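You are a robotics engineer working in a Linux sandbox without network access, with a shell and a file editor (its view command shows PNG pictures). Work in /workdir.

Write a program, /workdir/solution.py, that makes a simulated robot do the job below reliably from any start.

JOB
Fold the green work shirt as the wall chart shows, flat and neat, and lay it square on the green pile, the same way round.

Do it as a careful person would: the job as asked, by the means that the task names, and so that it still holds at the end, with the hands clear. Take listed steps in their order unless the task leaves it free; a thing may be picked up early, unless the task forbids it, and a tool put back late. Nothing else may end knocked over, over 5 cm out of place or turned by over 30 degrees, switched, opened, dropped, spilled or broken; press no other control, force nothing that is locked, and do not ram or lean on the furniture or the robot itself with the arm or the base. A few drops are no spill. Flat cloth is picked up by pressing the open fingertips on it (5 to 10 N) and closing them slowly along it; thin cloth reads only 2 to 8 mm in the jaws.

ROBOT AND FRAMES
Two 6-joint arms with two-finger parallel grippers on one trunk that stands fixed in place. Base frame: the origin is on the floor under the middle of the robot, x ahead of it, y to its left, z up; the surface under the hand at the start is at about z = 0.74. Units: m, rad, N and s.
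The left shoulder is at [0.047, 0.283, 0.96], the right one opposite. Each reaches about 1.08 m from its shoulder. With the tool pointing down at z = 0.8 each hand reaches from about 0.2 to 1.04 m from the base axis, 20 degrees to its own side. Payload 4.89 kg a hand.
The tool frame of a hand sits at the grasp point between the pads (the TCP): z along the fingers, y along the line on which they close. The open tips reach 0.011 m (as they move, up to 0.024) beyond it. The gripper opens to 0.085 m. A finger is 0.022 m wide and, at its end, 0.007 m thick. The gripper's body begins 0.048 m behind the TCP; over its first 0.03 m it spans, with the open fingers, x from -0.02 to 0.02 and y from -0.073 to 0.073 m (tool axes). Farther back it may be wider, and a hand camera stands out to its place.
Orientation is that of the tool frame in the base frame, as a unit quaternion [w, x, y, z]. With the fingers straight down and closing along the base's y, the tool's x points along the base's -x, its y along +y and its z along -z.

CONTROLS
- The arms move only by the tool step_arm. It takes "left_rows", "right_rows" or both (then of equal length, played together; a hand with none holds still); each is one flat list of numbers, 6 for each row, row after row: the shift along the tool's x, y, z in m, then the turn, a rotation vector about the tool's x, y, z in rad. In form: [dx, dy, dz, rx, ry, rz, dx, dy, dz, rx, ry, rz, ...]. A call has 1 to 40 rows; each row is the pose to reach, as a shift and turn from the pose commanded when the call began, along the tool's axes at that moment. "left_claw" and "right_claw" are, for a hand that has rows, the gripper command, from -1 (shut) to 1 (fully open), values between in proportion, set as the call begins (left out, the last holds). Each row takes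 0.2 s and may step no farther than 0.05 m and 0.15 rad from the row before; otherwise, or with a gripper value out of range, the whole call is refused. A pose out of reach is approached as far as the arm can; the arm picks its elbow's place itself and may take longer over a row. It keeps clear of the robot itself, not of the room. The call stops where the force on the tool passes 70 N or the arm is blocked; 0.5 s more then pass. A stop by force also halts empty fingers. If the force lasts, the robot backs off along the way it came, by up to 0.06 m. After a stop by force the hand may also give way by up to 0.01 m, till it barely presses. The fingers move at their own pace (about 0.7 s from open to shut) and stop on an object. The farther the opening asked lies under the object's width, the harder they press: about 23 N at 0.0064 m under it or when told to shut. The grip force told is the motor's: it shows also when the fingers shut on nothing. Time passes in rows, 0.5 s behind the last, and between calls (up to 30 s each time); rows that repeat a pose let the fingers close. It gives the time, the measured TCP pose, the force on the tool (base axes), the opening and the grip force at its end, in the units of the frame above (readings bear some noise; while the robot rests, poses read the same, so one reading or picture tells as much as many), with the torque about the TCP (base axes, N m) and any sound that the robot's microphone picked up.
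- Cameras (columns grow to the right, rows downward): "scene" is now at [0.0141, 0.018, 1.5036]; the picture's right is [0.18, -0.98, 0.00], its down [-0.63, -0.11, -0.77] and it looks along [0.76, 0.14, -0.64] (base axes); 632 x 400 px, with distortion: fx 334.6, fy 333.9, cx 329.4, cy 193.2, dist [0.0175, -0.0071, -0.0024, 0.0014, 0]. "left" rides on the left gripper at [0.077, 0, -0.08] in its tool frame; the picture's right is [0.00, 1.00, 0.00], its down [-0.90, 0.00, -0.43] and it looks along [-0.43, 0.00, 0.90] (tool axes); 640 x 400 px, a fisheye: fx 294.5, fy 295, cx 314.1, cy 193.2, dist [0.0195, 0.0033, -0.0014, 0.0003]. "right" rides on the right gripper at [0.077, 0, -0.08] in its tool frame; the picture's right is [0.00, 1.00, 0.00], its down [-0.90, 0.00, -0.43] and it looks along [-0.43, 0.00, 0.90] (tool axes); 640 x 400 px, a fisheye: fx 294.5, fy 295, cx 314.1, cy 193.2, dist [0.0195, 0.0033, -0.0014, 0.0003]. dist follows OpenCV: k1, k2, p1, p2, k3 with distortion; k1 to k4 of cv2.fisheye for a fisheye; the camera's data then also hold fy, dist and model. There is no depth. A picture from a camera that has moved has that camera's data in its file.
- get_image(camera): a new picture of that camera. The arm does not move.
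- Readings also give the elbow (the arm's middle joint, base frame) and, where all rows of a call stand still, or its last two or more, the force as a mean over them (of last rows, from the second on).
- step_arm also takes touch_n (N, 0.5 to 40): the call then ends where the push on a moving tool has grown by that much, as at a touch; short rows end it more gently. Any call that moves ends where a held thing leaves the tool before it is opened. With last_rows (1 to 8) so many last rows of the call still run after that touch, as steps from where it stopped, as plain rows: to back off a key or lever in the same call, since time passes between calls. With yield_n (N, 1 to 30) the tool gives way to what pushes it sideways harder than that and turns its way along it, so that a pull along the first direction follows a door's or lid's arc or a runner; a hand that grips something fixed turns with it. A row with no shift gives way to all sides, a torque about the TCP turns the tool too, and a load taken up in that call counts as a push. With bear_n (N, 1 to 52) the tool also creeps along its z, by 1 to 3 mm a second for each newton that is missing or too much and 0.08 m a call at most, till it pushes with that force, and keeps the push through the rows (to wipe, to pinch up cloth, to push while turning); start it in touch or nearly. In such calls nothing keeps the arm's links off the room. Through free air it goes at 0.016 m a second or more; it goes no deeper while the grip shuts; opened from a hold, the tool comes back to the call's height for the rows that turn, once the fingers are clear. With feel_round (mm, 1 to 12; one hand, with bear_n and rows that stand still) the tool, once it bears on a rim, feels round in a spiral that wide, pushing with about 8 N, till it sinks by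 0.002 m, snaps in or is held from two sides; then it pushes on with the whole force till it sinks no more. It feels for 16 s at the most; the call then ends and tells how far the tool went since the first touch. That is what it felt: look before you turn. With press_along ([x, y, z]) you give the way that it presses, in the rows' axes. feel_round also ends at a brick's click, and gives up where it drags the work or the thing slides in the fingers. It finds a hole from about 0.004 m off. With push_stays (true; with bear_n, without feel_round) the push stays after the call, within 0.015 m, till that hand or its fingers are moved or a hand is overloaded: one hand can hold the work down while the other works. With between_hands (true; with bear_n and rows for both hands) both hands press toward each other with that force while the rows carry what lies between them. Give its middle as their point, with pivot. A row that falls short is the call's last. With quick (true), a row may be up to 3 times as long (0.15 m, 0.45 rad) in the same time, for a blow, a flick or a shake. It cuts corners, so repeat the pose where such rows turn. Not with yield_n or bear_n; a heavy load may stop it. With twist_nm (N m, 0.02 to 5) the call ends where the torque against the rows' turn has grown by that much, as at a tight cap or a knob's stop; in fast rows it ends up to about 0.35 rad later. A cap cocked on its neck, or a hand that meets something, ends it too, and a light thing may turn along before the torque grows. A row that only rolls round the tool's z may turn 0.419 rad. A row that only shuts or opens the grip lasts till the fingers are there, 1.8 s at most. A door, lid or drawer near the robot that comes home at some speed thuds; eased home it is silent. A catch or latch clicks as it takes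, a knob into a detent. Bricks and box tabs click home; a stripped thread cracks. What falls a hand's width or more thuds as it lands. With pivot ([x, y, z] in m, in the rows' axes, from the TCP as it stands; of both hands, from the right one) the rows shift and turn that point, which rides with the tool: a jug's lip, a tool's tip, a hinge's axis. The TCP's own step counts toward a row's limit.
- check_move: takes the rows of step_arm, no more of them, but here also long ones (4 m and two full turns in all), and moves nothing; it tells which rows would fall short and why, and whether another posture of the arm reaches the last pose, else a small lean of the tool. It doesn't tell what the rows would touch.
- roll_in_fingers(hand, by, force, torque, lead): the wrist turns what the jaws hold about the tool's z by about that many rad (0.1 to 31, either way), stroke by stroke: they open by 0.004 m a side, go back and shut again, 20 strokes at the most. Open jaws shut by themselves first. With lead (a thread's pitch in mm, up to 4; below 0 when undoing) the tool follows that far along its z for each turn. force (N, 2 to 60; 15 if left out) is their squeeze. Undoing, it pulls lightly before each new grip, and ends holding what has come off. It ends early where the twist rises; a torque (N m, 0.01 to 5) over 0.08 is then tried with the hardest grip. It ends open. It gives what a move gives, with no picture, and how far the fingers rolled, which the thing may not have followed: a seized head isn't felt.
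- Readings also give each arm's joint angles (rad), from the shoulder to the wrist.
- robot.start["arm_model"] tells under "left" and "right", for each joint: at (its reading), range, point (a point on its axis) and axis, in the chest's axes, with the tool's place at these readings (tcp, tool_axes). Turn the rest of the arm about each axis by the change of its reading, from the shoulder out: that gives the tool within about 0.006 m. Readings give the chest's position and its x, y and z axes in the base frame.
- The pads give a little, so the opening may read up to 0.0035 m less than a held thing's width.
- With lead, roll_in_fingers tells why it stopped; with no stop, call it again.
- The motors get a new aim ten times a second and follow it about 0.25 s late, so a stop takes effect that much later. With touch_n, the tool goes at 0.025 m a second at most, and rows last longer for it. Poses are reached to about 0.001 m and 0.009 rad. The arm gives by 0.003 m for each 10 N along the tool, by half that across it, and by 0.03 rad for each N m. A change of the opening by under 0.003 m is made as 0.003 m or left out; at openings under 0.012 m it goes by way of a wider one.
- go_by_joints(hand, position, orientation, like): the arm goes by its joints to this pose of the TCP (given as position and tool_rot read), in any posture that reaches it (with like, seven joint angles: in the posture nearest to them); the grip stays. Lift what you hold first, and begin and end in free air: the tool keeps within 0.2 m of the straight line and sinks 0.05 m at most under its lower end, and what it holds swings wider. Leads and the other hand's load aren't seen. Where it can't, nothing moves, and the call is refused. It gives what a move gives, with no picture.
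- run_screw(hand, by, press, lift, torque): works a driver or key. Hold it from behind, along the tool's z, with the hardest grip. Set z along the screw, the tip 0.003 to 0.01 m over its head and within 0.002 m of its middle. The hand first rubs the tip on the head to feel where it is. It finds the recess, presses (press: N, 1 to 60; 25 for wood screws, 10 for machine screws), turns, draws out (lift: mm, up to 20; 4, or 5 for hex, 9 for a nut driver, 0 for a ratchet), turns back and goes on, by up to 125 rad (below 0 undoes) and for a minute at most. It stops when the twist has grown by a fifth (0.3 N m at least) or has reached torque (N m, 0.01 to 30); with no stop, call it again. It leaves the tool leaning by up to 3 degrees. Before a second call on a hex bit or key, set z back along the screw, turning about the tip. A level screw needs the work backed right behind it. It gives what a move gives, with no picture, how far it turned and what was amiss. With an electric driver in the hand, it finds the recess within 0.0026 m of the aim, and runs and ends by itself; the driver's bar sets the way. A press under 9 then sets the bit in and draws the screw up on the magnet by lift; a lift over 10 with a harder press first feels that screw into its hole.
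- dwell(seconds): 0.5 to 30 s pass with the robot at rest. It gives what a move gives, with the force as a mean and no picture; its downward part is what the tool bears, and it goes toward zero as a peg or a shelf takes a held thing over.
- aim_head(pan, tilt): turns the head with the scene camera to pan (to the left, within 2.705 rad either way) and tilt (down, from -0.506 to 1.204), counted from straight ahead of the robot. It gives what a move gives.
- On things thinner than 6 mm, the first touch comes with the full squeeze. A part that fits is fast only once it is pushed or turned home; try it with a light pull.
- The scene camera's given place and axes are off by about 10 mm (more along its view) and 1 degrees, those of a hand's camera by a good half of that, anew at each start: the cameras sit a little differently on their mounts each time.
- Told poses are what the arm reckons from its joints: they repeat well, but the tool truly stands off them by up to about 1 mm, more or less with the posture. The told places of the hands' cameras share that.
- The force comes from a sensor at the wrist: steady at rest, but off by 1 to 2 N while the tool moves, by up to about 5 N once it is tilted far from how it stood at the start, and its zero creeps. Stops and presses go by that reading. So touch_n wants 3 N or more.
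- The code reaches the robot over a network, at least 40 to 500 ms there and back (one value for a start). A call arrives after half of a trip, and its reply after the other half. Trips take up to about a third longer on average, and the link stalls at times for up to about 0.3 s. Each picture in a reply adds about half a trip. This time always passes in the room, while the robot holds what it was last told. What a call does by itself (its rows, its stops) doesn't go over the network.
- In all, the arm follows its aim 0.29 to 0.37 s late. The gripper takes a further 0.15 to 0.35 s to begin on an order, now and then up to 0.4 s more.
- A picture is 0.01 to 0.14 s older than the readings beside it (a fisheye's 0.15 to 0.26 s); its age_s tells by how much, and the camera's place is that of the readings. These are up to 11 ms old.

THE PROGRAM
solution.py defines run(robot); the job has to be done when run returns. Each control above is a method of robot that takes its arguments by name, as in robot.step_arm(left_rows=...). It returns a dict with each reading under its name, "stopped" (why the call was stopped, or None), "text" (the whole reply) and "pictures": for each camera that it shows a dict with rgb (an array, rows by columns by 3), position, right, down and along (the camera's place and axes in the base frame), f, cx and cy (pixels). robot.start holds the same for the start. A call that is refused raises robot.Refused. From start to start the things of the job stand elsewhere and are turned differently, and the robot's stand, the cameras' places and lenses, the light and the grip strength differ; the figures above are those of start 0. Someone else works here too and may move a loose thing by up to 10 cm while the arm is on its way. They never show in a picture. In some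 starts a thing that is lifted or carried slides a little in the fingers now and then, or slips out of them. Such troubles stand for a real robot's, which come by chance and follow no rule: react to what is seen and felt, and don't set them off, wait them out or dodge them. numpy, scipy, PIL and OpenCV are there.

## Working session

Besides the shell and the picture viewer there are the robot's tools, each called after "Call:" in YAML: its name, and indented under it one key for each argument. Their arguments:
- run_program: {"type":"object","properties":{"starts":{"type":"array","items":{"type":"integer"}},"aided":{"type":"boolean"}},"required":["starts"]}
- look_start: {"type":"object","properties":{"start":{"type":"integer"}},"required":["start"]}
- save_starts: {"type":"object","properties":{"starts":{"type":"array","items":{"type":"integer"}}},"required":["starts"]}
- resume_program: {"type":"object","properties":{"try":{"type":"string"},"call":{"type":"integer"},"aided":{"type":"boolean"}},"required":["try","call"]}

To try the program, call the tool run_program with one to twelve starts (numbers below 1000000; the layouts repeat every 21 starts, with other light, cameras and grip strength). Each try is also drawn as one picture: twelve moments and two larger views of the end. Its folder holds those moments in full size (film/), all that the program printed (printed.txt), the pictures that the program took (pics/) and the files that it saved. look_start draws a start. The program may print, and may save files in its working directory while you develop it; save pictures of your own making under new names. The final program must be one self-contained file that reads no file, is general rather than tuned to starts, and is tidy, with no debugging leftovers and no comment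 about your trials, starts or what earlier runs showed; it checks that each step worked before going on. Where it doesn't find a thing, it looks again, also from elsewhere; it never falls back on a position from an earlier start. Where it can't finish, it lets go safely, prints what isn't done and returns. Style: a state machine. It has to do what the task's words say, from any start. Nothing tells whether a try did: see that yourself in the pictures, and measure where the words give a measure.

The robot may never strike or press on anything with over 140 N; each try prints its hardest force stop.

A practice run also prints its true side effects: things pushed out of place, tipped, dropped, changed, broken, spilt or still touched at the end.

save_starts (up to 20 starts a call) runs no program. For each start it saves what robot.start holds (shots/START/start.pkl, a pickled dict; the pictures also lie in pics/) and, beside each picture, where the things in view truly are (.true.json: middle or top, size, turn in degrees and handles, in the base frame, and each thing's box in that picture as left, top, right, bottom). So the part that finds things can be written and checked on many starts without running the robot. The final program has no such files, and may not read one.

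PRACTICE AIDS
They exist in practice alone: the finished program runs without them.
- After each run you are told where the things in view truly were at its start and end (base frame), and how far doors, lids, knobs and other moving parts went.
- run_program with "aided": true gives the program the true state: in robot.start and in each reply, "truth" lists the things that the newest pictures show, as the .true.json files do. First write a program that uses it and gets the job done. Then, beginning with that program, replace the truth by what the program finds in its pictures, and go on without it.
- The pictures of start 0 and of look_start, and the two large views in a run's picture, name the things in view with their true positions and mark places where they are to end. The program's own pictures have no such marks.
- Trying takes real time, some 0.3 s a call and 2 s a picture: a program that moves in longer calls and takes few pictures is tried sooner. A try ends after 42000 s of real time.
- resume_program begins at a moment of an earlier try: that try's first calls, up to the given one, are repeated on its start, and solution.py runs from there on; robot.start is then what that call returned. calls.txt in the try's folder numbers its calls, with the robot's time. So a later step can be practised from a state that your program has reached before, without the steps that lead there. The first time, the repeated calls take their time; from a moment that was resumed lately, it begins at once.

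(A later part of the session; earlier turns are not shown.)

```bash
cd /workdir; cat src/s3_motion.py
```

```text
# ---------------------------------------------------------------- motion

PINCH_OPENING, FULL_OPENING = 0.045, 0.085
TIP_TRAVEL, FINGER_WIDTH = 0.013, 0.022
PINCH_FORCE, RUB = 6.5, 0.0012
PAT_FORCE, PAT_RISE = 10.0, 0.06
CLOTH_STIFFNESS = 150.0
MOST_ROWS = 11
LEANS = np.array([(0.0, 0.0)] + [size * heading(a) for size in np.arange(0.12, 1.5, 0.12)
                                 for a in np.linspace(0, 2 * np.pi, 8 + 2 * int(size * 14), endpoint=False)])


class Aim:
    """Where the fingertips go, the hand's yaw, the lean wished for, and whether it must be kept along the jaws."""

    def __init__(self, position, yaw, lean=(0.0, 0.0), level=False):
        self.position, self.yaw, self.lean, self.level = np.asarray(position, float), yaw, vec(*lean), level

    def turned(self, angle):
        return Aim(self.position, self.yaw + angle, self.lean, self.level)

    def shifted(self, x, y, z):
        return Aim(self.position + [x, y, z], self.yaw, self.lean, self.level)


def as_stops(paths):
    return [dict(zip(paths, aims)) for aims in zip(*paths.values())]


class Arms:
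    """Plans and plays the moves of both arms, clear of the room and of each other.

    A stop is a dict with an Aim for each hand that moves. While a hand holds cloth, the half turns
    chosen at its pinch are added to the yaw of its aims.
    """

    def __init__(self, robot, room):
        self.robot, self.room, self.state = robot, room, dict(robot.start)
        self.position, self.lean = {}, {}
        self.yaw, self.half_turns = dict.fromkeys(HANDS, 0.0), dict.fromkeys(HANDS, 0.0)
        self.shut, self.strokes, self.misses = set(), {}, 0
        for hand in HANDS:
            self.read_pose(hand, with_turn=True)

    def measured(self, hand):
        w, x, y, z = self.state[hand + '_tool_rot']
        frame = Rotation.from_quat([x, y, z, w]).as_matrix()
        return self.state[hand + '_position'] + FINGERTIP * frame[:, 2], frame

    def read_pose(self, hand, with_turn=False):
        self.position[hand], frame = self.measured(hand)
        if with_turn:
            lean = self.lean[hand] = unit(frame[:2, 2]) * np.arccos(np.clip(-frame[2, 2], -1, 1))
            self.yaw[hand] += wrap(angle_of(-(turn([-lean[1], lean[0], 0]) @ frame)[:, 0]) - self.yaw[hand])

    def frame(self, hand):
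        return tool_frame(self.yaw[hand], self.lean[hand])

    def place(self, hand):
        return self.position[hand][:2]

    def height(self, hand):
        return self.position[hand][2] - TABLE

    def here(self, hand):
        return Aim(self.position[hand], self.yaw[hand] - self.half_turns[hand], self.lean[hand])

    def row(self, hand, shift):
        """A pose for a track: the hand as it is, moved by a level shift."""
        return self.position[hand] + np.r_[shift, 0.0], self.yaw[hand], self.lean[hand]

    def width(self, hand):
        return self.state[hand + '_gripper_width']

    def holds(self, hand):
        return hand in self.shut and 0.0006 < self.width(hand) < 0.03

    def balls(self, hand):
        return arm_shape(hand, self.position[hand], self.frame(hand)[None])[0][0]

    def best_lean(self, hand, aim, others=None, previous=None):
        """The lean that suits an aim best: (lean, the arm's balls, shortfall in m, cost)."""
        if aim.level:
            closing = left_of(heading(aim.yaw))
            leans = np.arange(-1.0, 1.01, 0.05)[:, None] * heading(aim.yaw) + (aim.lean @ closing) * closing
        else:
            leans = np.vstack([LEANS, aim.lean])
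        balls, stretch, sideways, roll = arm_shape(hand, aim.position, tool_frame(aim.yaw, leans))
        gap = (self.room.clearance(balls[:, 2:-1]) - BALL_RADII[2:-1]).min(1)
        roll += 2 * np.pi * np.round((angle_of(aim.position - arm_base(hand)) - aim.yaw - roll) / (2 * np.pi))
        short = np.maximum(stretch - STRETCH, 0) * 3 + np.maximum(0.19 - stretch, 0) + np.maximum(-gap, 0)
        short += np.maximum(0.17 - np.linalg.norm(balls[:, HUB_BALL, :2] - arm_base(hand)[:2], axis=1), 0)
        short += 0.2 * np.maximum(abs(sideways) - 0.88, 0) + 0.1 * np.maximum(abs(roll) - 2.98, 0)
        crowding = np.maximum(0.015 - gap, 0)
        if others is not None:
            squares = (balls ** 2).sum(2)[:, :, None] + (others ** 2).sum(1) - 2 * balls @ others.T
            apart = (np.sqrt(np.maximum(squares, 0)) - BALL_RADII[:, None] - BALL_RADII).min((1, 2))
            short += np.maximum(0.015 - apart, 0)
            crowding += 0.5 * np.maximum(0.05 - apart, 0)
        cost = 200 * short + 12 * crowding + 8 * np.maximum(stretch - 0.78, 0) + ((leans - aim.lean) ** 2).sum(1)
        if previous is not None:
            cost += 0.3 * ((leans - previous) ** 2).sum(1)
        best = np.argmin(cost)
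        return leans[best], balls[best], short[best], cost[best]

    def settle(self, stop, previous=None):
        """Leans for the hands at one stop: (leans, shortfall, cost)."""
        balls = {hand: None if hand in stop else self.balls(hand) for hand in HANDS}
        found = {}
        for hand in (list(stop) * 2)[:2 * len(stop) - 1]:
            found[hand] = self.best_lean(hand, stop[hand], balls[OTHER[hand]], previous and previous[hand])
            balls[hand] = found[hand][1]
        return ({hand: f[0] for hand, f in found.items()},
                sum(f[2] for f in found.values()), sum(f[3] for f in found.values()))

    def choose_half_turns(self, stops):
        """Half a turn makes no difference to a pinch: (cost, shortfall at the pinch, half turns that suit best)."""
        choices, weights = [], vec(4.0, *[1.0] * (len(stops) - 1))
        for hand, first in stops[0].items():
            scored = []
            for extra in np.pi * np.arange(-3, 4):
                if abs(first.yaw + extra - angle_of(first.position - arm_base(hand))) < 3.3:
                    cost = weights @ [self.best_lean(hand, stop[hand].turned(extra))[3] for stop in stops]
                    scored.append((cost + 0.04 * abs(first.yaw + extra - self.yaw[hand]), extra))
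            choices.append(sorted(scored)[:2])
        results = []
        for choice in itertools.product(*choices):
            extras = {**self.half_turns, **{hand: extra for hand, (_, extra) in zip(stops[0], choice)}}
            settled = [self.settle({hand: aim.turned(extras[hand]) for hand, aim in stop.items()}) for stop in stops]
            turning = sum(abs(aim.yaw + extras[hand] - self.yaw[hand]) for hand, aim in stops[0].items())
            results.append((weights @ [s[2] for s in settled] + 0.04 * turning, settled[0][1], extras))
        return min(results, key=lambda result: result[0])

    def move(self, stops, speed=0.5, wait=0, rest=0, opening=None):
        """Take the hands through the stops together, with still rows before (wait) and after (rest).

        The way is played in short calls, so that the grips are checked often.
        """
        hands = list(stops[0])
        track = {hand: [(self.position[hand], self.yaw[hand], self.lean[hand])] * (1 + wait) for hand in hands}
        for stop in stops:
            stop = {hand: stop[hand].turned(self.half_turns[hand]) for hand in hands}
            begin = {hand: track[hand][-1] for hand in hands}
            legs = int(np.ceil(max(max(norm(stop[hand].position - begin[hand][0]) / 0.2,
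                                       abs(stop[hand].yaw - begin[hand][1]), 0.01) for hand in hands)))
            for leg in range(1, legs + 1):
                t = leg / legs
                now = {hand: Aim(begin[hand][0] * (1 - t) + aim.position * t, begin[hand][1] * (1 - t) + aim.yaw * t,
                                 aim.lean * t, aim.level and leg == legs) for hand, aim in stop.items()}
                last = {hand: track[hand][-1] for hand in hands}
                leans = self.settle(now, {hand: last[hand][2] for hand in hands})[0]
                ends = {hand: (now[hand].position, now[hand].yaw, leans[hand]) for hand in hands}
                rows = max(max(norm(ends[hand][0] - last[hand][0]) / (0.2 * speed),
                               np.hypot(ends[hand][1] - last[hand][1], norm(ends[hand][2] - last[hand][2])) / 0.33)
                           for hand in hands)
                rows = max(1, int(np.ceil(rows - 0.03)))
                for hand in hands:
                    track[hand] += [tuple(a + (b - a) * row / rows for a, b in zip(last[hand], ends[hand]))
                                    for row in range(1, rows + 1)]
        track = {hand: track[hand][1:] + track[hand][-1:] * rest for hand in hands}
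        count = len(track[hands[0]])
        for part in np.array_split(range(count), np.ceil(count / MOST_ROWS)):
            self.play({hand: [poses[row] for row in part] for hand, poses in track.items()}, opening)
        for hand in hands:
            short = norm(self.measured(hand)[0] - self.position[hand]) > 0.025
            if rest or short:
                self.read_pose(hand, with_turn=short)
            if short:
                raise Trouble(f'the {hand} hand fell short of its aim')

    def play(self, track, opening=None, **feel):
        """One call: rows for a track of poses. With a stop by feel, the hands must not turn in it."""
        call = dict(feel)
        for hand, poses in track.items():
            start = self.frame(hand)
            origin = self.position[hand] - FINGERTIP * start[:, 2]
            frames = [tool_frame(yaw, lean) for _, yaw, lean in poses]
            rows = np.array([np.r_[start.T @ (pose[0] - FINGERTIP * frame[:, 2] - origin), turn_between(start, frame)]
                             for pose, frame in zip(poses, frames)])
            steps = np.diff(np.vstack([np.zeros(6), rows]), axis=0).reshape(-1, 2, 3)
            if (np.linalg.norm(steps, axis=2) > [0.049, 0.148]).any():
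                call['quick'] = True
            call[hand + '_rows'] = rows.ravel().tolist()
            if hand in self.shut:
                call[hand + '_claw'] = -1.0
            elif opening:
                call[hand + '_claw'] = float(np.clip(opening / 0.0425 - 1, -1, 1))
        self.state.update(self.robot.step_arm(**call))
        trouble = None if feel else self.state['stopped']
        if trouble and 'left the tool' in trouble and not self.shut:
            for hand in track:
                self.read_pose(hand, with_turn=True)
            row = re.search(r'row (\d+)', trouble)
            rest = {hand: [Aim(*pose).turned(-self.half_turns[hand]) for pose in poses[int(row[1]) - 1 if row else -1:]]
                    for hand, poses in track.items()}
            return self.move(as_stops(rest), opening=opening)
        for hand, poses in track.items():
            self.position[hand], self.yaw[hand], self.lean[hand] = poses[-1]
            if feel or trouble:
                self.read_pose(hand, with_turn=bool(trouble))
        empty = [hand for hand in self.shut if not self.holds(hand) and not ('bear_n' in feel and hand in track)]
        if empty or trouble:
            raise Trouble(f'the {empty[0]} hand is empty' if empty else trouble)

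    def within_reach(self, hand, aim):
        """The aim, turned a little if the hand cannot reach it as it is."""
        for twist in (0.0, 0.2, -0.2, 0.4, -0.4):
            if min(self.best_lean(hand, aim.turned(twist + extra))[2] for extra in np.pi * np.arange(-2, 3)) < 0.005:
                return aim.turned(twist)
        return aim

    def set_down(self, spots, later=(), opening=PINCH_OPENING):
        """Press the open fingertips on the cloth at these aims; later are the stops to come."""
        _, short, half_turns = self.choose_half_turns([spots, *later])
        if short > 0.02:
            raise Unlike('the cloth is out of reach')
        self.half_turns = half_turns
        shorter = TIP_TRAVEL * (opening / FULL_OPENING) ** 2
        self.move([{hand: aim.shifted(0, 0, rise - shorter) for hand, aim in spots.items()}
                   for rise in (0.115, 0.035, 0.01, 0.0)], speed=0.55, opening=opening)
        for _ in range(3):
            if min(self.state[hand + '_wrist_force'][2] for hand in spots) < 4.0:
                self.press(spots, PINCH_FORCE, 3)

    def pinch(self, spots, later=(), opening=PINCH_OPENING, thinnest=0.0018):
        """Set the fingertips down and shut them on the cloth, rubbing it a little meanwhile."""
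        self.set_down({hand: self.within_reach(hand, aim) for hand, aim in spots.items()}, later, opening)
        self.shut.update(spots)
        for rubs in (max(3, round(opening / 0.017)), 3, 3):
            if max(map(self.width, spots)) > 0.014:
                self.play({hand: [self.row(hand, rub * heading(self.yaw[hand])) for rub in (RUB, 0.0) * rubs]
                           for hand in spots}, bear_n=PINCH_FORCE)
        for hand in spots:
            if not thinnest < self.width(hand) < 0.03:
                self.misses += 1
                raise Missed(f'the {hand} hand did not catch the cloth')
        self.misses = 0

    def press(self, hands, force, rows=1, shift=(0.0, 0.0)):
        """Bear on what lies under the fingertips, and slide it by a shift."""
        self.play({hand: [self.row(hand, vec(*shift) * row / rows) for row in range(1, rows + 1)] for hand in hands},
                  bear_n=force)

    def lift(self, hand, rise):
        """Take an open hand straight up."""
        self.move([{hand: self.here(hand).shifted(0, 0, rise)}], 0.2)

    def pat(self, hand, spots):
        """At each of these aims the open fingertips press the cloth flat."""
        spots = [self.within_reach(hand, aim) for aim in spots]
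        self.half_turns = self.choose_half_turns([{hand: aim} for aim in spots])[2]
        way = [spots[0].shifted(0, 0, 2 * PAT_RISE)]
        for aim in spots:
            over = aim.shifted(0, 0, PAT_RISE)
            self.move(as_stops({hand: [*way, over, over, aim]}), 0.3, opening=PINCH_OPENING)
            self.press([hand], PAT_FORCE)
            way = [over, over]
        self.lift(hand, 2 * PAT_RISE)

    def plan_stroke(self, *steps):
        """How both hands smooth the cloth as they let go: each step is a shift and the share of their lean left."""
        self.strokes = dict.fromkeys(HANDS, steps)

    def let_go(self, hands, then=()):
        """Open these hands, make the planned stroke or else draw back, lift them and go on to further stops."""
        self.shut.difference_update(hands)
        self.half_turns.update(dict.fromkeys(hands, 0.0))
        stops = as_stops({hand: [Aim(self.position[hand] + shift, self.yaw[hand], self.lean[hand] * share)
                                 for shift, share in self.strokes.pop(hand, [(-0.03 * self.frame(hand)[:, 2], 1.0)])]
                          for hand in hands})
        line = self.place(LEFT) - self.place(RIGHT)
        apart = unit(line) * np.clip(0.16 - norm(line) / 2, 0.0, 0.08)
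        self.move([*stops, {hand: aim.shifted(*(SIDE[hand] * apart), 0.09) for hand, aim in stops[-1].items()}, *then],
                  wait=3, rest=2 * bool(then), opening=PINCH_OPENING)

    def tension(self):
        """The pull between the hands (N) and their distance."""
        line = self.position[LEFT] - self.position[RIGHT]
        forces = vec(*self.state['right_wrist_force']) - self.state['left_wrist_force']
        return float(forces @ unit(line)) / 2, norm(line)

    def stretch(self, most):
        """Part the hands till the cloth between them is taut; gives the distance at which it barely is."""
        for _ in range(3):
            pull, distance = self.tension()
            if pull > 2.0 or distance > most - 0.004:
                break
            way = unit(self.position[LEFT] - self.position[RIGHT])
            steps = np.linspace(0, (most - distance) / 2, 6)[1:]
            self.play({hand: [(self.position[hand] + SIDE[hand] * step * way, self.yaw[hand], self.lean[hand])
                              for step in steps] for hand in HANDS}, touch_n=3.0)
        pull, distance = self.tension()
        return distance - max(pull - 1.2, 0.0) / CLOTH_STIFFNESS
```

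```bash
cd /workdir; sed -n 270,432p src/s4_states.py; cat build.sh; head -20 dev/edit21.py; ls dev; ls
```

```text
        stops = hold.lay(end, -across, 0.5, drag=0.02)
        first, shoulder, corner = stops[0][LEFT], stops[-1][RIGHT], stops[-1][LEFT]
        carry = FIRST_RISE + 0.01 + max(first.position[0] - farthest_x(LEFT, first.position[1], 1.0), 0.0)
        for aim in (stop[LEFT] for stop in stops):
            aim.position[0] = min(aim.position[0], farthest_x(LEFT, aim.position[1], 1.0))
        stops += [{RIGHT: shoulder,
                   LEFT: Aim(above(corner.position[:2] + share * carry * across, height), corner.yaw, -lean * across)}
                  for share, height, lean in ((0.65, 0.03 + 0.35 * carry, 0.4), (1.0, 0.022, 0.6))]
        arms.move(stops[:1], 0.35)
        arms.move(stops[1:], LAY_SPEED)
        self.shirt_at = end + [0.2, -0.02]
        return self.smooth_first_side

    def measure_from_hem(self, shape):
        """For a shirt with its hem to the left: the near hem corner and the ways to the collar and across."""
        corner = shape.tip(lambda points: points @ vec(-1.0, 1.0))[0]
        point, up = shape.edge(corner, vec(0.0, -1.0), vec(-1.0, 0.0), 0.05, 0.5)
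        across = left_of(up)
        hem = shape.profile(point, across, -up, 0.03, 0.25)
        expect(len(hem) >= 6, 'the hem is not in sight')
        return point - up * np.median(hem[:, 1]), up, across

    def smooth_first_side(self):
        """The left hand moves from the corner to the fold. Lifted by the fold, side and sleeve fall smooth."""
        arms, shoulder = self.arms, self.arms.place(RIGHT)
        shape = Shape(self.look({LEFT: self.shirt_at + [-0.05, 0.2]}, QUARTER), self.room)
        origin, up, across = self.measure_from_hem(shape)
        expect(0.275 < (shape.tip(lambda points: points @ (across - up))[0] - origin) @ across < 0.41,
               'the first side is not folded in')
        grip = self.spot(origin + 0.016 * up, across, 0.015, 0.0045).turned(-QUARTER)
        hem = grip.position[:2]
        end = vec(min(hem[0], shoulder[0]) - 0.02, (hem[1] + shoulder[1]) / 2)
        stops = Hold(self.room, norm(hem - shoulder), -np.pi, 0.0).lay(end, vec(-1.0, 0.0), 0.24, lean=0.5, drag=0.025)
        arms.pinch({LEFT: grip}, [stops[0], stops[-1]])
        arms.move([{hand: arms.here(hand).shifted(0.03, 0, 0.05) for hand in HANDS}, *stops], LAY_SPEED)
        arms.plan_stroke((vec(-0.05, 0.0, 0.0), 1.0))
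        return self.fold_second_side

    def fold_second_side(self):
        """The far hem corner and the far sleeve are carried over toward the robot."""
        shape = self.inspect()
        origin, up, across = self.measure_from_hem(shape)
        corner = shape.tip(lambda points: points @ (across - up))[0]
        sleeve = shape.tip(lambda points: points @ (across + 0.25 * up))
        gear = shape.find_print(CLOTH_HEIGHT)
        expect(0.305 < (corner - origin) @ across < 0.41 and 0.41 < (sleeve[0] - origin) @ across < 0.56
               and (gear is None or gear.spin is None), 'the shirt does not lie face down with one side in')
        grips = {LEFT: self.spot(corner + 0.014 * up, -across, 0.02, near=-np.pi).turned(QUARTER),
                 RIGHT: self.spot(*sleeve, 0.024, near=np.pi).turned(-QUARTER)}
        flaps = {hand: (grip.position[:2] - origin) @ across - STRIP_WIDTH for hand, grip in grips.items()}
        stops = as_stops({hand: fold_arc(self.room, grip, -across, 2 * flaps[hand] - SIDE_LOSS[hand], 0.38, 0.024, 0.6)
                          for hand, grip in grips.items()})
        self.arms.pinch(grips, stops[2::3])
        self.arms.move(stops, LAY_SPEED)
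        self.arms.plan_stroke((np.r_[-0.05 * across, 0.0], 1.0))
        self.shirt_at = origin + up * COLLAR_AT / 2 + across * STRIP_WIDTH / 2
        return self.fold_hem_up

    def hem_path(self, grips, up, drag):
        """Stops that carry the hem over. Lifting it first draws the whole shirt a given distance toward its hem."""
        paths = {}
        for hand, grip in grips.items():
            apart = (grip.position - grips[OTHER[hand]].position)[:2]
            taut = grip.shifted(*(unit(apart) * HEM_SPREAD / 2), 0)
            drawn = taut.shifted(*(-drag * up), 0)
            paths[hand] = [taut.shifted(0, 0, 0.015), Aim(drawn.position + [*(HEM_DRAWS * up), HEM_LIFT], grip.yaw),
                           *fold_arc(self.room, drawn, up, HEM_TRAVEL - apart @ up, 0.46, 0.032, 0.75)[2:]]
        return as_stops(paths)

    def fold_hem_up(self):
        """Both hem corners are carried over to the shoulders, as far from the pile as the arms allow."""
        arms, shape = self.arms, self.inspect()
        origin, up, across = self.measure_from_hem(shape)
        widths = shape.profile(origin, up, across, 0.03, 0.45)[:, 1]
        expect(len(widths) >= 20 and np.percentile(abs(widths - STRIP_WIDTH), 90) < 0.035,
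               'the sides are not folded to width')
        up = unit(up + shape.edge(origin, up, across, 0.03, 0.5)[1])
        across = left_of(up)
        corners = [self.spot(shape.tip(lambda points: points @ (sign * across - up))[0] - sign * SIDE_INSET * across,
                             up, 0.0225, 0.005).turned(QUARTER) for sign in (-1, 1)]
        hem = origin + across * STRIP_WIDTH / 2
        self.packet = Box(hem + up * (COLLAR_AT - FOLDED_LENGTH / 2), angle_of(up), FOLDED_LENGTH, STRIP_WIDTH)
        wanted = max(self.lack_of_room(), 1.15 * (span(LEFT, hem + HEM_TRAVEL * up) - 0.98), HEM_DRAWS)
        plans = []
        for grips in (dict(zip(HANDS, corners)), dict(zip(HANDS, corners[::-1]))):
            for drag in np.arange(wanted, 0.06, -0.025):
                stops = self.hem_path(grips, up, drag)
                plans.append((arms.choose_half_turns([grips, stops[1], stops[-1]])[0] - 4 * drag, grips, stops, drag))
        _, grips, stops, drag = min(plans, key=lambda plan: plan[0])
        arms.pinch(grips, [stops[1], stops[-1]], 0.055)
        arms.move(stops, LAY_SPEED)
        arms.plan_stroke((np.r_[0.045 * up, -0.011], 0.3), (np.r_[0.07 * up, -0.003], 0.0))
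        self.shirt_at = self.packet.at(-drag, 0.0)
        return self.measure_packet

    def find_pile_again(self, views):
        """The pile may have been moved; keep the newer sight of it if it is a clear one."""
        pile = self.room.pile
        gear = find_print(views, cells(pile.middle - 0.22, pile.middle + 0.22), pile.gear.height)
        if gear and gear.spin is not None:
            self.room.pile = pile.following(gear)

    def measure_packet(self):
        """Find the packet by its folded edge and its sides, and see whether both hands can lay it on the pile."""
        room = self.room
        views = self.look({LEFT: self.shirt_at + [0.0, 0.12],
                           RIGHT: (self.shirt_at + [0.0, -0.25] + room.pile.middle) / 2}, QUARTER)
        self.find_pile_again(views)
        shape = Shape(views, room)
        corner = shape.tip(lambda points: points @ vec(-1.0, 1.0))[0]
        point, across = shape.edge(corner, vec(1.0, 0.0), vec(0.0, 1.0), 0.03, 0.24)
        up = -left_of(across)
        waist, width = shape.section(point, up, 0.02, 0.14)
        expect(abs(width - FOLDED_WIDTH) < 0.035, 'the packet is not of the right width')
        self.shirt_at = waist + up * (FOLDED_LENGTH / 2 - 0.08)
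        self.packet = Box(self.shirt_at, angle_of(up), FOLDED_LENGTH, width)
        if self.lack_of_room() > 0.025:
            return self.make_room
        if norm(self.shift_into_reach()) > 0.025:
            return self.fetch_pile
        chest, chest_width = shape.section(point, up, 0.23, 0.305)
        up, width = unit(chest - waist), min(width, chest_width)
        packet = self.packet = Box(waist + up * (FOLDED_LENGTH / 2 - 0.08), angle_of(up), FOLDED_LENGTH, width)
        rims = [shape.profile(packet.at(-FOLDED_LENGTH / 2, sign * (width / 2 - SIDE_INSET)), packet.across, up,
                              -0.01, 0.011)[:, 1] for sign in (-1, 1)]
        expect(all(len(rim) and 0.31 < np.median(rim) < 0.38 for rim in rims), 'the shoulders do not lie flat')
        self.fold_to_shoulders = np.mean([np.median(rim) for rim in rims])
        return self.turn_over

    def shift_into_reach(self):
        """How far the pile must be slid, sideways and then toward the robot, for the left hand to reach over it."""
        room, pile = self.room, self.room.pile
        place, steps = pile.at(pile.length / 2, pile.width / 2 - 0.03), np.arange(0.0, 0.5, 0.005)
        shift = vec(0.0, 0.0)
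        for way, most in ((pile.across, room.left - 0.43 - room.right()),
                          (-pile.along, pile.middle[0] - pile.length / 2 - max(room.front - 0.09, 0.345))):
            if span(LEFT, place + shift) > 1.02:
                needed = next((step for step in steps if span(LEFT, place + shift + step * way) < 0.98), most)
                shift += max(min(needed, most), 0.0) * way
        return shift

    def lack_of_room(self):
        """How far the packet must go to the left to lie clear of the pile, once that is within reach."""
        pile_edge = self.room.right() + self.shift_into_reach()[1]
        corners = self.packet.corners()[:, 1]
        return min(pile_edge + 0.05 - corners.min(), self.room.left - 0.035 - corners.max())

    def folded_edge(self, inset):
        """Pinches across the packet's folded edge, at an inset from its sides, and the hold that they make."""
        packet = self.packet
        grips = {hand: self.spot(packet.at(-packet.length / 2, -SIDE[hand] * (packet.width / 2 - inset)), packet.along,
                                 0.012, 0.01, near=-QUARTER).turned(SIDE[hand] * QUARTER) for hand in HANDS}
        return grips, Hold(self.room, packet.width - 2 * inset, -np.pi, -2 * np.pi)

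    def make_room(self):
        """The packet is drawn to the left by its folded edge."""
        packet, (grips, hold) = self.packet, self.folded_edge(0.04)
        start, lack = packet.at(0.012 - packet.length / 2, 0.0), self.lack_of_room()
        stops = [hold.at(start, 0.03, packet.angle + 3 * QUARTER),
                 hold.at(start + [0.0, lack - 0.015], 0.024, np.pi, (0.0, -0.5))]
        self.arms.pinch(grips, stops[1:])
        self.arms.move(stops, 0.2)
        self.arms.plan_stroke((vec(0.0, 0.04, 0.008), 1.0))
#!/bin/bash
# build.sh [debug [run state key=value...]|final]
cd /workdir; cat src/s1_geom.py src/s2_vision.py src/s3_motion.py src/s4_states.py > /workdir/built.py
if [ "$1" = debug ]; then shift; python dev/mkdebug.py "$@"; elif [ "$1" = final ]; then cp built.py solution.py; fi
def sub(f,*pairs):
    s=open(f).read()
    for a,b in pairs:
        assert s.count(a)==1,(f,a,s.count(a))
        s=s.replace(a,b)
    open(f,'w').write(s)
sub('src/s1_geom.py',
('''PRINT_AT, COLLAR_AT = 0.479, 0.665
''','''PRINT_AT, COLLAR_AT, PRINT_TO_NECK = 0.479, 0.665, 0.2
'''))
sub('src/s2_vision.py',
('''        self.views, self.grid, self.mask, self.points = views, grid, mask, grid[mask].astype(float)
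        self.outline = grid[rows, columns].astype(float)
''','''        self.views, self.points, self.outline = views, grid[mask].astype(float), grid[rows, columns].astype(float)
'''),
('''        self.middle, self.area = self.points.mean(0), len(self.points) * CELL ** 2

    def covers(self, point):
        i, j = np.round((point - self.grid[0, 0]) / CELL).astype(int)
        return 0 <= i < self.mask.shape[0] and 0 <= j < self.mask.shape[1] and bool(self.mask[i, j])
b3.py
base0.py
c1.py
c2.py
c3.py
chk_pile.py
ck.py
ck2.py
dr.py
e1.py
e2.py
e3.py
edit21.py
edit22.py
edit23.py
end.py
endkin.py
f2.py
f3.py
fake0.py
fin.py
fl.py
g1.py
h3.py
hang.py
hemkin.py
hm.py
kin0.py
lat.py
lg.py
ln.py
ln2.py
mkdebug.py
mont.py
o1.py
ov.py
pk.py
pm.py
reach9.py
rp.py
rp2.py
rp3.py
rv.py
scan1.py
scan2.py
seq.py
sh3.py
sh4.py
short.py
short2.py
solution_019.py
specs.txt
sq.py
src_007
src_008
src_016
src_017
src_018
src_019
src_021
src_022
src_023
stage.py
t.py
tp.py
tr.py
tv.py
util.py
v1.py
v2.py
v3.py
vis0.py
wl.py
wl2.py
wl3.py
zo.py
build.sh
built.py
dev
pics
runs
shots
sim
solution.py
src
start0
```

```bash
cd /workdir; ls runs | tail -60 | tr '\n' ' '; echo; cat dev/seq.py; echo ----; cat dev/util.py | head -60; ls runs/*start160*; sed -n 1,400p runs/*start160*/printed.txt | cut -c1-200 | tail -120
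```

```text
018_start59 018_start61 018_start62 019_start63 019_start64 019_start65 019_start66 019_start68 019_start71 019_start72 019_start78 020_start0 021_start102 021_start104 021_start85 021_start86 021_start89 021_start92 021_start93 021_start94 021_start95 021_start96 021_start97 021_start98 022_start105 022_start106 022_start107 022_start110 022_start111 022_start112 022_start114 022_start116 022_start117 022_start118 022_start121 022_start135 023_start148 023_start149 023_start150 023_start151 023_start155 023_start156 023_start157 023_start159 023_start160 023_start162 023_start165 023_start167 024_start210 024_start211 024_start215 024_start216 024_start217 024_start219 024_start221 024_start223 024_start224 024_start226 024_start227 024_start229 
"""seq.py run n,n,n [x0 x1 y0 y1 z] : ortho views of pictures"""
import sys,glob,os
from util import *
def pic(run,n):
    f=glob.glob(f'/workdir/runs/{run}/pics/{n:03d}_*.png')[0]; return load(f[:-4])
def tile(run,n,box,z=.745,res=.001):
    c=pic(run,n); im=ortho(c,*box,res=res,z=z); im=np.clip(im.astype('f4')*1.45,0,255).astype('u1')
    im=np.ascontiguousarray(im)
    for x in np.arange(np.ceil(box[0]*10),box[1]*10)/10:
        r=int((box[1]-x)/res); im[r:r+1,:8]=255; cv2.putText(im,'%.1f'%x,(9,r+4),0,.35,(255,255,0))
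    for y in np.arange(np.ceil(box[2]*10),box[3]*10)/10:
        r=int((box[3]-y)/res); im[-8:,r:r+1]=255; cv2.putText(im,'%.1f'%y,(r-10,im.shape[0]-10),0,.35,(255,255,0))
    cv2.putText(im,f'{run[-3:]} #{n}',(40,14),0,.5,(255,255,255),1); return im
def sheet(ims,cols,name='a'):
    h=max(i.shape[0] for i in ims); w=max(i.shape[1] for i in ims)
    ims=[np.pad(i,((0,h-i.shape[0]),(0,w-i.shape[1]),(0,0))) for i in ims]
    while len(ims)%cols: ims.append(0*ims[0])
    save(name,np.vstack([np.hstack(ims[i:i+cols]) for i in range(0,len(ims),cols)]))
if __name__=='__main__':
    ims=[]
    for spec in sys.argv[2:]:
        run,ns,box=spec.split(':'); box=eval(box)
        ims+=[tile('024_start'+run if '_' not in run else run,int(n),box[:4],*box[4:]) for n in ns.split(',')]
    sheet(ims,int(sys.argv[1]))
----
import json, pickle, numpy as np, cv2
def load(path):
    c = json.load(open(path + '.json'))
    for k in ('position','right','down','along','dist'): c[k] = np.array(c[k], float)
    c['rgb'] = cv2.imread(path + '.png')[:, :, ::-1].copy()
    return c
def project(c, P):
    d = P - c['position']
    x, y, z = d @ c['right'], d @ c['down'], d @ c['along']
    k = c['dist']
    if c['model'] == 'fisheye':
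        r = np.hypot(x, y) + 1e-12; th = np.arctan2(r, z); t2 = th*th
        s = th * (1 + t2*(k[0] + t2*(k[1] + t2*(k[2] + t2*k[3])))) / r
        u, v = x*s, y*s; ok = th < 1.15
    else:
        ok = z > 1e-3; z = np.maximum(z, 1e-3); x = x/z; y = y/z; r2 = x*x + y*y
        ok &= r2 < 2.2
        s = 1 + r2*(k[0] + r2*(k[1] + r2*k[4]))
        u = x*s + 2*k[2]*x*y + k[3]*(r2 + 2*x*x); v = y*s + k[2]*(r2 + 2*y*y) + 2*k[3]*x*y
    return np.where(ok, u*c['f'] + c['cx'], -1), np.where(ok, v*c['fy'] + c['cy'], -1)
def ortho(c, x0=0.1, x1=1.3, y0=-1.05, y1=0.75, res=0.002, z=0.74):
    X, Y = np.meshgrid(np.arange(x1, x0, -res), np.arange(y1, y0, -res), indexing='ij')
    u, v = project(c, np.dstack([X, Y, X*0 + z]))
    return cv2.remap(c['rgb'], u.astype('f4'), v.astype('f4'), cv2.INTER_CUBIC)
def grid(im, x0=0.1, x1=1.3, y0=-1.05, y1=0.75, res=0.002):
    for x in np.arange(np.ceil(x0*10), x1*10)/10:
        r = int((x1-x)/res); im[r:r+1, ::4] = 255; cv2.putText(im, '%.1f' % x, (0, r), 0, .4, (255,255,0))
    for y in np.arange(np.ceil(y0*10), y1*10)/10:
        r = int((y1-y)/res); im[::4, r:r+1] = 255; cv2.putText(im, '%.1f' % y, (r, 10), 0, .4, (255,255,0))
    return im
def save(n, im): cv2.imwrite('/workdir/pics/%s.png' % n, np.ascontiguousarray(im[:, :, ::-1]))
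calls.txt
film
film.png
log.txt
pics
printed.txt
solution.py
states.txt
Done: the shirt lies folded on the pile.
```

```bash
cd /workdir; cat runs/023_start160/states.txt | cut -c1-220 | head -40; echo; sed -n 1,2p runs/023_start160/log.txt | cut -c1-400; wc -l runs/023_start160/log.txt; cat dev/lg.py | head -40; cat dev/rp.py; cat dev/pk.py
```

```text
(0, 'survey', ('__obj__', 'Job', {'eyes': ('__obj__', 'Eyes', {'mounts': {'scene': ('__arr__', [0.0, 0.0, 0.0, 0.0, 0.0, 0.0]), 'right': ('__arr__', [0.0, 0.0, 0.0, 0.0, 0.0, 0.0]), 'left': ('__arr__', [0.0, 0.0, 0.0, 0.
(7, 'take_heap', ('__obj__', 'Job', {'eyes': ('__obj__', 'Eyes', {'mounts': {'scene': ('__arr__', [0.0, 0.0, 0.0, 0.0, 0.0, 0.0]), 'right': ('__arr__', [-0.0033176565909746195, 0.004524427125582714, -0.016198720300497002
(13, 'lay_half_folded', ('__obj__', 'Job', {'eyes': ('__obj__', 'Eyes', {'mounts': {'scene': ('__arr__', [0.0, 0.0, 0.0, 0.0, 0.0, 0.0]), 'right': ('__arr__', [-0.0033176565909746195, 0.004524427125582714, -0.01619872030
(18, 'take_second_corner', ('__obj__', 'Job', {'eyes': ('__obj__', 'Eyes', {'mounts': {'scene': ('__arr__', [0.0, 0.0, 0.0, 0.0, 0.0, 0.0]), 'right': ('__arr__', [-0.0033176565909746195, 0.004524427125582714, -0.01619872
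(23, 'hang_by_hem', ('__obj__', 'Job', {'eyes': ('__obj__', 'Eyes', {'mounts': {'scene': ('__arr__', [0.0, 0.0, 0.0, 0.0, 0.0, 0.0]), 'right': ('__arr__', [-0.0033176565909746195, 0.004524427125582714, -0.016198720300497
(30, 'take_shoulder', ('__obj__', 'Job', {'eyes': ('__obj__', 'Eyes', {'mounts': {'scene': ('__arr__', [0.0, 0.0, 0.0, 0.0, 0.0, 0.0]), 'right': ('__arr__', [-0.0033176565909746195, 0.004524427125582714, -0.0161987203004
(35, 'lay_face_down', ('__obj__', 'Job', {'eyes': ('__obj__', 'Eyes', {'mounts': {'scene': ('__arr__', [0.0, 0.0, 0.0, 0.0, 0.0, 0.0]), 'right': ('__arr__', [-0.0033176565909746195, 0.004524427125582714, -0.0161987203004
(42, 'smooth_first_side', ('__obj__', 'Job', {'eyes': ('__obj__', 'Eyes', {'mounts': {'scene': ('__arr__', [0.0, 0.0, 0.0, 0.0, 0.0, 0.0]), 'right': ('__arr__', [-0.0033176565909746195, 0.004524427125582714, -0.016198720
(48, 'fold_second_side', ('__obj__', 'Job', {'eyes': ('__obj__', 'Eyes', {'mounts': {'scene': ('__arr__', [0.0, 0.0, 0.0, 0.0, 0.0, 0.0]), 'right': ('__arr__', [-0.0033176565909746195, 0.004524427125582714, -0.0161987203
(58, 'fold_hem_up', ('__obj__', 'Job', {'eyes': ('__obj__', 'Eyes', {'mounts': {'scene': ('__arr__', [0.0, 0.0, 0.0, 0.0, 0.0, 0.0]), 'right': ('__arr__', [-0.0033176565909746195, 0.004524427125582714, -0.016198720300497
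(67, 'measure_packet', ('__obj__', 'Job', {'eyes': ('__obj__', 'Eyes', {'mounts': {'scene': ('__arr__', [0.0, 0.0, 0.0, 0.0, 0.0, 0.0]), 'right': ('__arr__', [-0.0033176565909746195, 0.004524427125582714, -0.016198720300
(72, 'turn_over', ('__obj__', 'Job', {'eyes': ('__obj__', 'Eyes', {'mounts': {'scene': ('__arr__', [0.0, 0.0, 0.0, 0.0, 0.0, 0.0]), 'right': ('__arr__', [-0.0033176565909746195, 0.004524427125582714, -0.01619872030049700
(79, 'draw_collar', ('__obj__', 'Job', {'eyes': ('__obj__', 'Eyes', {'mounts': {'scene': ('__arr__', [0.0, 0.0, 0.0, 0.0, 0.0, 0.0]), 'right': ('__arr__', [-0.0033176565909746195, 0.004524427125582714, -0.016198720300497
(87, 'check', ('__obj__', 'Job', {'eyes': ('__obj__', 'Eyes', {'mounts': {'scene': ('__arr__', [0.0, 0.0, 0.0, 0.0, 0.0, 0.0]), 'right': ('__arr__', [-0.0033176565909746195, 0.004524427125582714, -0.016198720300497002, -
(91, 'return_pile', ('__obj__', 'Job', {'eyes': ('__obj__', 'Eyes', {'mounts': {'scene': ('__arr__', [0.0, 0.0, 0.0, 0.0, 0.0, 0.0]), 'right': ('__arr__', [-0.0033176565909746195, 0.004524427125582714, -0.016198720300497
(91, 'smooth_chest', ('__obj__', 'Job', {'eyes': ('__obj__', 'Eyes', {'mounts': {'scene': ('__arr__', [0.0, 0.0, 0.0, 0.0, 0.0, 0.0]), 'right': ('__arr__', [-0.0033176565909746195, 0.004524427125582714, -0.01619872030049
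(114, 'look_over', ('__obj__', 'Job', {'eyes': ('__obj__', 'Eyes', {'mounts': {'scene': ('__arr__', [0.0, 0.0, 0.0, 0.0, 0.0, 0.0]), 'right': ('__arr__', [-0.0033176565909746195, 0.004524427125582714, -0.0161987203004970

variant None
#0 start start rows=0 {} t=0.0 wall=0 stopped=None
392 runs/023_start160/log.txt
"""lg.py run [from] [to]: condensed log"""
import sys,re,ast
f=open(f'/workdir/runs/{sys.argv[1]}/log.txt').read().split('\n'); lo,hi=(int(a) for a in (sys.argv[2:]+['0','999'][len(sys.argv)-2:])); n=0; out=''
for l in f:
    m=re.match(r'#(\d+) (\S+) (\S+) rows=(\d+) (\{.*\}) t=(\S+) wall=(\d+) stopped=(.*)',l)
    if m: n=int(m[1])
    if not lo<=n<=hi: continue
    if m:
        k=ast.literal_eval(m[5])
        if m[3]=='get_image': out+=f" [{n}{k['camera'][0]}]"
        else: out+=f"\n#{n} {m[6]}s r{m[4]} "+' '.join(a for a in k if a in('bear_n','touch_n'))+('' if m[8]=='None' else ' STOP '+m[8][:50])
    elif l.startswith('     T'):
        t=ast.literal_eval(l[7:])
        if 'own_corners' in t and 'T' in __import__('os').environ.get('T',''): out+='\n      T top %.3f open %.2f own %s neck %s'%(t['top_z'],t['lies_open'],str(t['own_corners']).replace(' ','').replace('0.','.'),str(t['neck']).replace(' ',''))
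    elif l.startswith('     left') or l.startswith('     right'): out+=' |'+l.strip().replace('left','L').replace('right','R').replace(', ',',').replace('0.','.')
    elif l.strip(): out+='\n'+l.strip()[:200]
print(out)
"""replay of the seeing for runs without logs"""
import sys,glob,os,pickle,importlib.util,numpy as np,cv2
from util import load
from seq import sheet
spec=importlib.util.spec_from_file_location('B','/workdir/built.py'); B=importlib.util.module_from_spec(spec); spec.loader.exec_module(B)
class Run:
    def __init__(s,run):
        s.run=run='024_start'+run if '_' not in run else run; s.d=f'/workdir/runs/{run}/pics/'
        s.files=sorted(f[:-4] for f in glob.glob(s.d+'*.png')); s.ns=[int(os.path.basename(f)[:3]) for f in s.files]
        c=f'/tmp/rp_{run}.pkl'
        s.first={k:B.View(k,load(s.d+'000_'+k),np.zeros(6)) for k in('left','right','scene')}
        s.room=B.Room()
        if os.path.exists(c):
            s.mounts,s.room.__dict__,p=pickle.load(open(c,'rb')); s.room.pile=B.Box(*p[:4],B.Print(*p[4:])); return
        s.mounts={k:np.zeros(6) for k in s.first}
        V=[s.first['left'],s.first['right']]+[s.view(n) for n in s.ns[3:7]]
        B.calibrate(V,s.mounts); B.find_room(V,s.room); r=s.room
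        r.pile=p=B.find_pile(V,B.cells((r.front,r.wall),(r.back,.3))); B.find_clutter(V,r)
        pickle.dump((s.mounts,{**r.__dict__,'pile':None},(p.middle,p.angle,p.length,p.width,p.gear.middle,p.gear.height,p.gear.spin)),open(c,'wb'))
    def view(s,n):
        f=s.files[len(s.ns)-1-s.ns[::-1].index(n)]; k=f.split('_')[-1]; return B.View(k,load(f),s.mounts[k],s.first[k].wood)
    def nxt(s,n): return s.ns[s.ns.index(n)+1]
    def pile(s,n):
        v=[s.view(n),s.view(s.nxt(n))]; p=s.room.pile
        g=B.find_print(v,B.cells(p.middle-.35,p.middle+.35),p.gear.height)
        if g and g.spin is not None: s.room.pile=p.following(g)
        return v
def packet(R,n):
    v=R.pile(n); sh=B.Shape(v,R.room); vec=B.vec
    corner=sh.tip(lambda p:p@vec(-1.,1.))[0]; point,across=sh.edge(corner,vec(1.,0),vec(0,1.),.03,.24); up=-B.left_of(across)
    waist,width=sh.section(point,up,.02,.14); chest,cw=sh.section(point,up,.23,.305); up,w=B.unit(chest-waist),min(width,cw)
    P=B.Box(waist+up*(.18-.08),B.angle_of(up),.36,w)
    rims=[np.median(sh.profile(P.at(-.18,sg*(w/2-B.SIDE_INSET)),P.across,up,-.01,.011)[:,1]) for sg in(-1,1)]
    return v,sh,P,rims,(width,cw)
def draw(view,P,h,k=1100,a=(-.2,.22),b=.17):
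    bb,aa=np.meshgrid(np.arange(b,-b,-1/k),np.arange(a[0],a[1],1/k),indexing='ij')
    g=(P.middle+aa[...,None]*P.along+bb[...,None]*P.across).astype('f4'); u,w=view.pixels(np.dstack([g,np.full(g.shape[:2],B.TABLE+h,'f4')]))
    im=cv2.remap(view.picture['rgb'],u,w,cv2.INTER_CUBIC).astype('f4'); im*=125/np.median(im[...,1])
    return np.ascontiguousarray(np.clip(im,0,255).astype('u1')),lambda x,y:(int((x-a[0])*k),int((b-y)*k))
def job(spec):
    run,n=spec.split(':'); R=Run(run); v,sh,P,rims,ws=packet(R,int(n)); f=np.mean(rims); bite=np.clip(2*f-.665+.041,.06,.09); out=[]
    print(spec,'rims',np.round(rims,3),'widths',np.round(ws,3),'bite %.3f'%bite,'inner finger %.3f'%(f-bite),flush=True)
    for view in v:
        im,p=draw(view,P,.014,1300,(.0,.21))
        for sg in(-1,1):
            y=sg*(P.width/2-B.SIDE_INSET)
            for x in(f-bite-.18-.007,f+.002-.18): cv2.rectangle(im,p(x,y-.011),p(x+.007,y+.011),(255,0,0),1)
        cv2.putText(im,spec[-7:],(4,14),0,.5,(255,255,255),1); out.append(im)
    return out
if __name__=='__main__':
    from multiprocessing import Pool
    sheet(sum(Pool(4).map(job,sys.argv[2:]),[]),int(sys.argv[1]))
from seq import *
def auto(run,n,z=.75,res=.0013,hx=.2,hy=.235,dy=0):
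    c=pic(run,n); im=ortho(c,.25,1.0,-.3,.45,res=.005,z=z).astype('f4')+2
    g=(np.log(im[...,0]/im[...,1])<-.2)&(im[...,1]>20)
    k,l,st,ce=cv2.connectedComponentsWithStats(cv2.morphologyEx(g.astype('u1'),cv2.MORPH_OPEN,np.ones((5,5),'u1')))
    i=1+st[1:,4].argmax(); top=.45-st[i,0]*.005; x=1.0-ce[i,1]*.005; y=top-.2+dy
    return tile(run,n,(x-hx,x+hx,y-hy,y+hy),z,res)
if __name__=='__main__':
    ims=[]
    for spec in sys.argv[2:]:
        run,ns=spec.split(':'); ims+=[auto('024_start'+run if '_' not in run else run,int(n)) for n in ns.split(',')]
    sheet(ims,int(sys.argv[1]))
```

```bash
cd /workdir/dev; T=T python lg.py 023_start160 64 72 | cut -c1-420; ls ../runs/023_start160/pics | tr '\n' ' '; python - <<'E'
import glob,re
for f in sorted(glob.glob('/workdir/runs/02[123]_*/states.txt')):
    for l in open(f):
        if "'turn_over'" in l[:30]:
            m=re.search(r"'fold_to_shoulders': ([^,]+)",l); print(f.split('/')[-2],m[1][:24],end=' | ')
E
```

```text
#64 122.0s r3 bear_n |L [.3931,.3078,.7638] F [-.6,-1.3,6.8] w .0557 |R [.5865,.3083,.7637] F [-.6,-1.0,6.4] w .0557
      T top 0.776 open 0.50 own [[.429,.341,.743],[.535,.321,.755],[.424,-.204,.768],[.531,-.205,.751]] neck [0.501,-0.324,0.742]
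#65 125.0s r6 bear_n |L [.3934,.3079,.7679] F [-.3,-.4,1.6] w .0064 |R [.5874,.3082,.7682] F [1.1,-1.1,6.0] w .0061
      T top 0.780 open 0.50 own [[.427,.329,.742],[.538,.335,.777],[.43,-.19,.767],[.538,-.19,.752]] neck [0.507,-0.317,0.742]
#66 128.4s r10  |L [.3844,.1915,1.0063] F [1.7,-.3,-.1] w .0051 |R [.5964,.1885,1.0065] F [-1.8,-.1,-.7] w .0048
      T top 1.020 open 0.33 own [[.427,.217,.986],[.554,.178,1.018],[.429,-.072,.767],[.537,-.068,.752]] neck [0.51,-0.197,0.742]
#67 131.0s r9  |L [.3869,-.1112,.7883] F [2.5,.0,.1] w .0051 |R [.6008,-.1199,.7832] F [-1.7,-.1,-1.5] w .0045
      T top 0.793 open 0.28 own [[.425,-.082,.778],[.55,-.146,.777],[.427,-.077,.753],[.536,-.069,.749]] neck [0.51,-0.197,0.742]
===== measure_packet 131.0
#68 134.4s r8  |L [.3298,-.1707,.878] F [.2,-.9,-.7] w .0451 |R [.6491,-.1739,.8786] F [-.5,-.4,-.9] w .0445
      T top 0.885 open 0.30 own [[.431,-.189,.746],[.676,-.156,.779],[.434,-.101,.76],[.541,-.107,.745]] neck [0.494,-0.227,0.742]
#69 136.8s r8  |L [.506,.0799,1.1788] F [-.1,-.4,-.4] w .0451 |R [.5312,-.3798,1.1791] F [.2,.3,-.4] w .0445
      T top 0.807 open 0.29 own [[.431,-.189,.746],[.653,-.211,.742],[.434,-.101,.76],[.541,-.107,.745]] neck [0.494,-0.227,0.742] [70l] [71r] [72s]
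===== turn_over 136.8
pinch {'left': ([0.386, -0.183, 0.745], -0.11), 'right': ([0.612, -0.209, 0.745], -0.11)}
000_left.json 000_left.png 000_right.json 000_right.png 000_scene.json 000_scene.png 002_left.json 002_left.png 003_right.json 003_right.png 005_left.json 005_left.png 006_right.json 006_right.png 010_left.json 010_left.png 011_right.json 011_right.png 026_right.json 026_right.png 034_scene.json 034_scene.png 042_right.json 042_right.png 057_left.json 057_left.png 066_left.json 066_left.png 067_right.json 067_right.png 068_scene.json 068_scene.png 077_left.json 077_left.png 078_right.json 078_right.png 079_scene.json 079_scene.png 089_left.json 089_left.png 090_right.json 090_right.png 091_scene.json 091_scene.png 104_left.json 104_left.png 105_right.json 105_right.png 106_scene.json 106_scene.png 111_left.json 111_left.png 112_right.json 112_right.png 113_scene.json 113_scene.png 141_left.json 141_left.png 142_right.json 142_right.png 143_scene.json 143_scene.png 145_right.json 145_right.png 147_right.json 147_right.png 149_right.json 149_right.png 021_start102 0.35654616841051456 | 021_start104 0.35338662110458796 | 021_start85 0.3503600880355562 | 021_start86 0.3499996685980063 | 021_start89 0.3554849905769591 | 021_start92 0.3579687204625215 | 021_start93 0.3474786337902551 | 021_start94 0.35536938839456855 | 021_start95 0.3520665313242436 | 021_start96 0.3499997282026511 | 021_start97 0.35004569210643977 | 021_start98 0.34889474633460493 | 022_start105 0.3602626191298241 | 022_start106 0.349999728202651 | 022_start107 0.3488227746791636 | 022_start110 0.35859473133487774 | 022_start111 0.3549996042249849 | 022_start112 0.3518829599208465 | 022_start114 0.3445001266467901 | 022_start116 0.3475147327410274 | 022_start117 0.35510351067027046 | 022_start118 0.35316895805821746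 | 022_start121 0.3474996709821946 | 022_start135 0.3506348082052541 | 023_start148 0.34512274472534477 | 023_start149 0.3515311289144759 | 023_start150 0.3581917558543152 | 023_start151 0.3519918715399788 | 023_start155 0.3499527598883875 | 023_start156 0.35056982898968225 | 023_start157 0.3704715383408411 | 023_start159 0.34726041348712294 | 023_start160 0.33320852570584836 | 023_start162 0.3510322807266542 | 023_start165 0.35700946578922477 | 023_start167 0.3575261992356714 | 
```

```bash
cd /workdir/dev; cat > rel.py <<'E'
import glob,re,ast,sys,numpy as np
def calls(run):
    out=[];
    for l in open(run+'/log.txt'):
        m=re.match(r'#(\d+) (\S+) (\S+) rows=(\d+) (\{.*\}) t=(\S+) wall=(\d+) stopped=(.*)',l)
        if m: out.append(dict(n=int(m[1]),state=m[2],tool=m[3],rows=int(m[4]),k=ast.literal_eval(m[5]),t=float(m[6]),stop=m[8]))
        elif l.startswith('     T'):
            t=ast.literal_eval(l[7:])
            if 'own_corners' in t: out[-1]['T']=t
        elif l.startswith('     left') or l.startswith('     right'):
            h=l.split()[0]; v=re.findall(r'\[[^\]]*\]',l); out[-1][h]=(np.array(eval(v[0])),np.array(eval(v[1])),float(l.split()[-1]))
    return out
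if __name__=='__main__':
  for run in sorted(glob.glob('/workdir/runs/02[123]_*')):
    c=[x for x in calls(run) if x['tool']=='step_arm']
    for i,x in enumerate(c):
        if x['state']=='measure_packet' and c[i-1]['state']=='fold_hem_up':
            a,b=c[i-1],c[i+1]
            try: print(run[-8:],'r',a['rows'],x['rows'],b['rows'],'extra %.1f %.1f %.1f'%(a['t']-c[i-2]['t']-.2*a['rows'],x['t']-a['t']-.2*x['rows'],b['t']-x['t']-.2*b['rows']),'neck dy %.3f'%(x['T']['neck'][1]-a['T']['neck'][1]),'top %.3f %.3f'%(a['T']['top_z'],x['T']['top_z']),'z %.3f'%x['right'][0][2],'corners',np.round((np.array(b['T']['own_corners'][:2])-a['T']['own_corners'][:2])*1000).astype(int).tolist(),'w %.4f %.4f'%(a['left'][2],a['right'][2]),x['stop'][:40])
            except Exception as e: print(run,e)
E
python rel.py; sed -n 60,70p ../runs/023_start160/calls.txt | cut -c1-200; grep -n "measure_packet" -m3 ../runs/023_start160/log.txt | cut -c1-250
```

```text
60 117.2 s get_image
61 117.4 s get_image
62 117.6 s get_image
63 120.6 s step_arm
64 122.0 s step_arm
65 125.0 s step_arm
66 128.4 s step_arm
67 131.0 s step_arm
68 134.4 s step_arm
69 136.8 s step_arm
70 136.9 s get_image
227:===== measure_packet 131.0
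228:#68 measure_packet step_arm rows=8 {'quick': True, 'left_claw': 0.0588235294117645, 'right_claw': 0.0588235294117645} t=134.4 wall=6860 stopped=None
232:#69 measure_packet step_arm rows=8 {'quick': True, 'left_claw': 0.0588235294117645, 'right_claw': 0.0588235294117645} t=136.8 wall=6979 stopped=NoneTraceback (most recent call last):
  File "/workdir/dev/rel.py", line 15, in <module>
    c=[x for x in calls(run) if x['tool']=='step_arm']
                  ~~~~~^^^^^
  File "/workdir/dev/rel.py", line 6, in calls
    if m: out.append(dict(n=int(m[1]),state=m[2],tool=m[3],rows=int(m[4]),k=ast.literal_eval(m[5]),t=float(m[6]),stop=m[8]))
                                                                                                     ~~~~~^^^^^^
ValueError: could not convert string to float: 'None'
```

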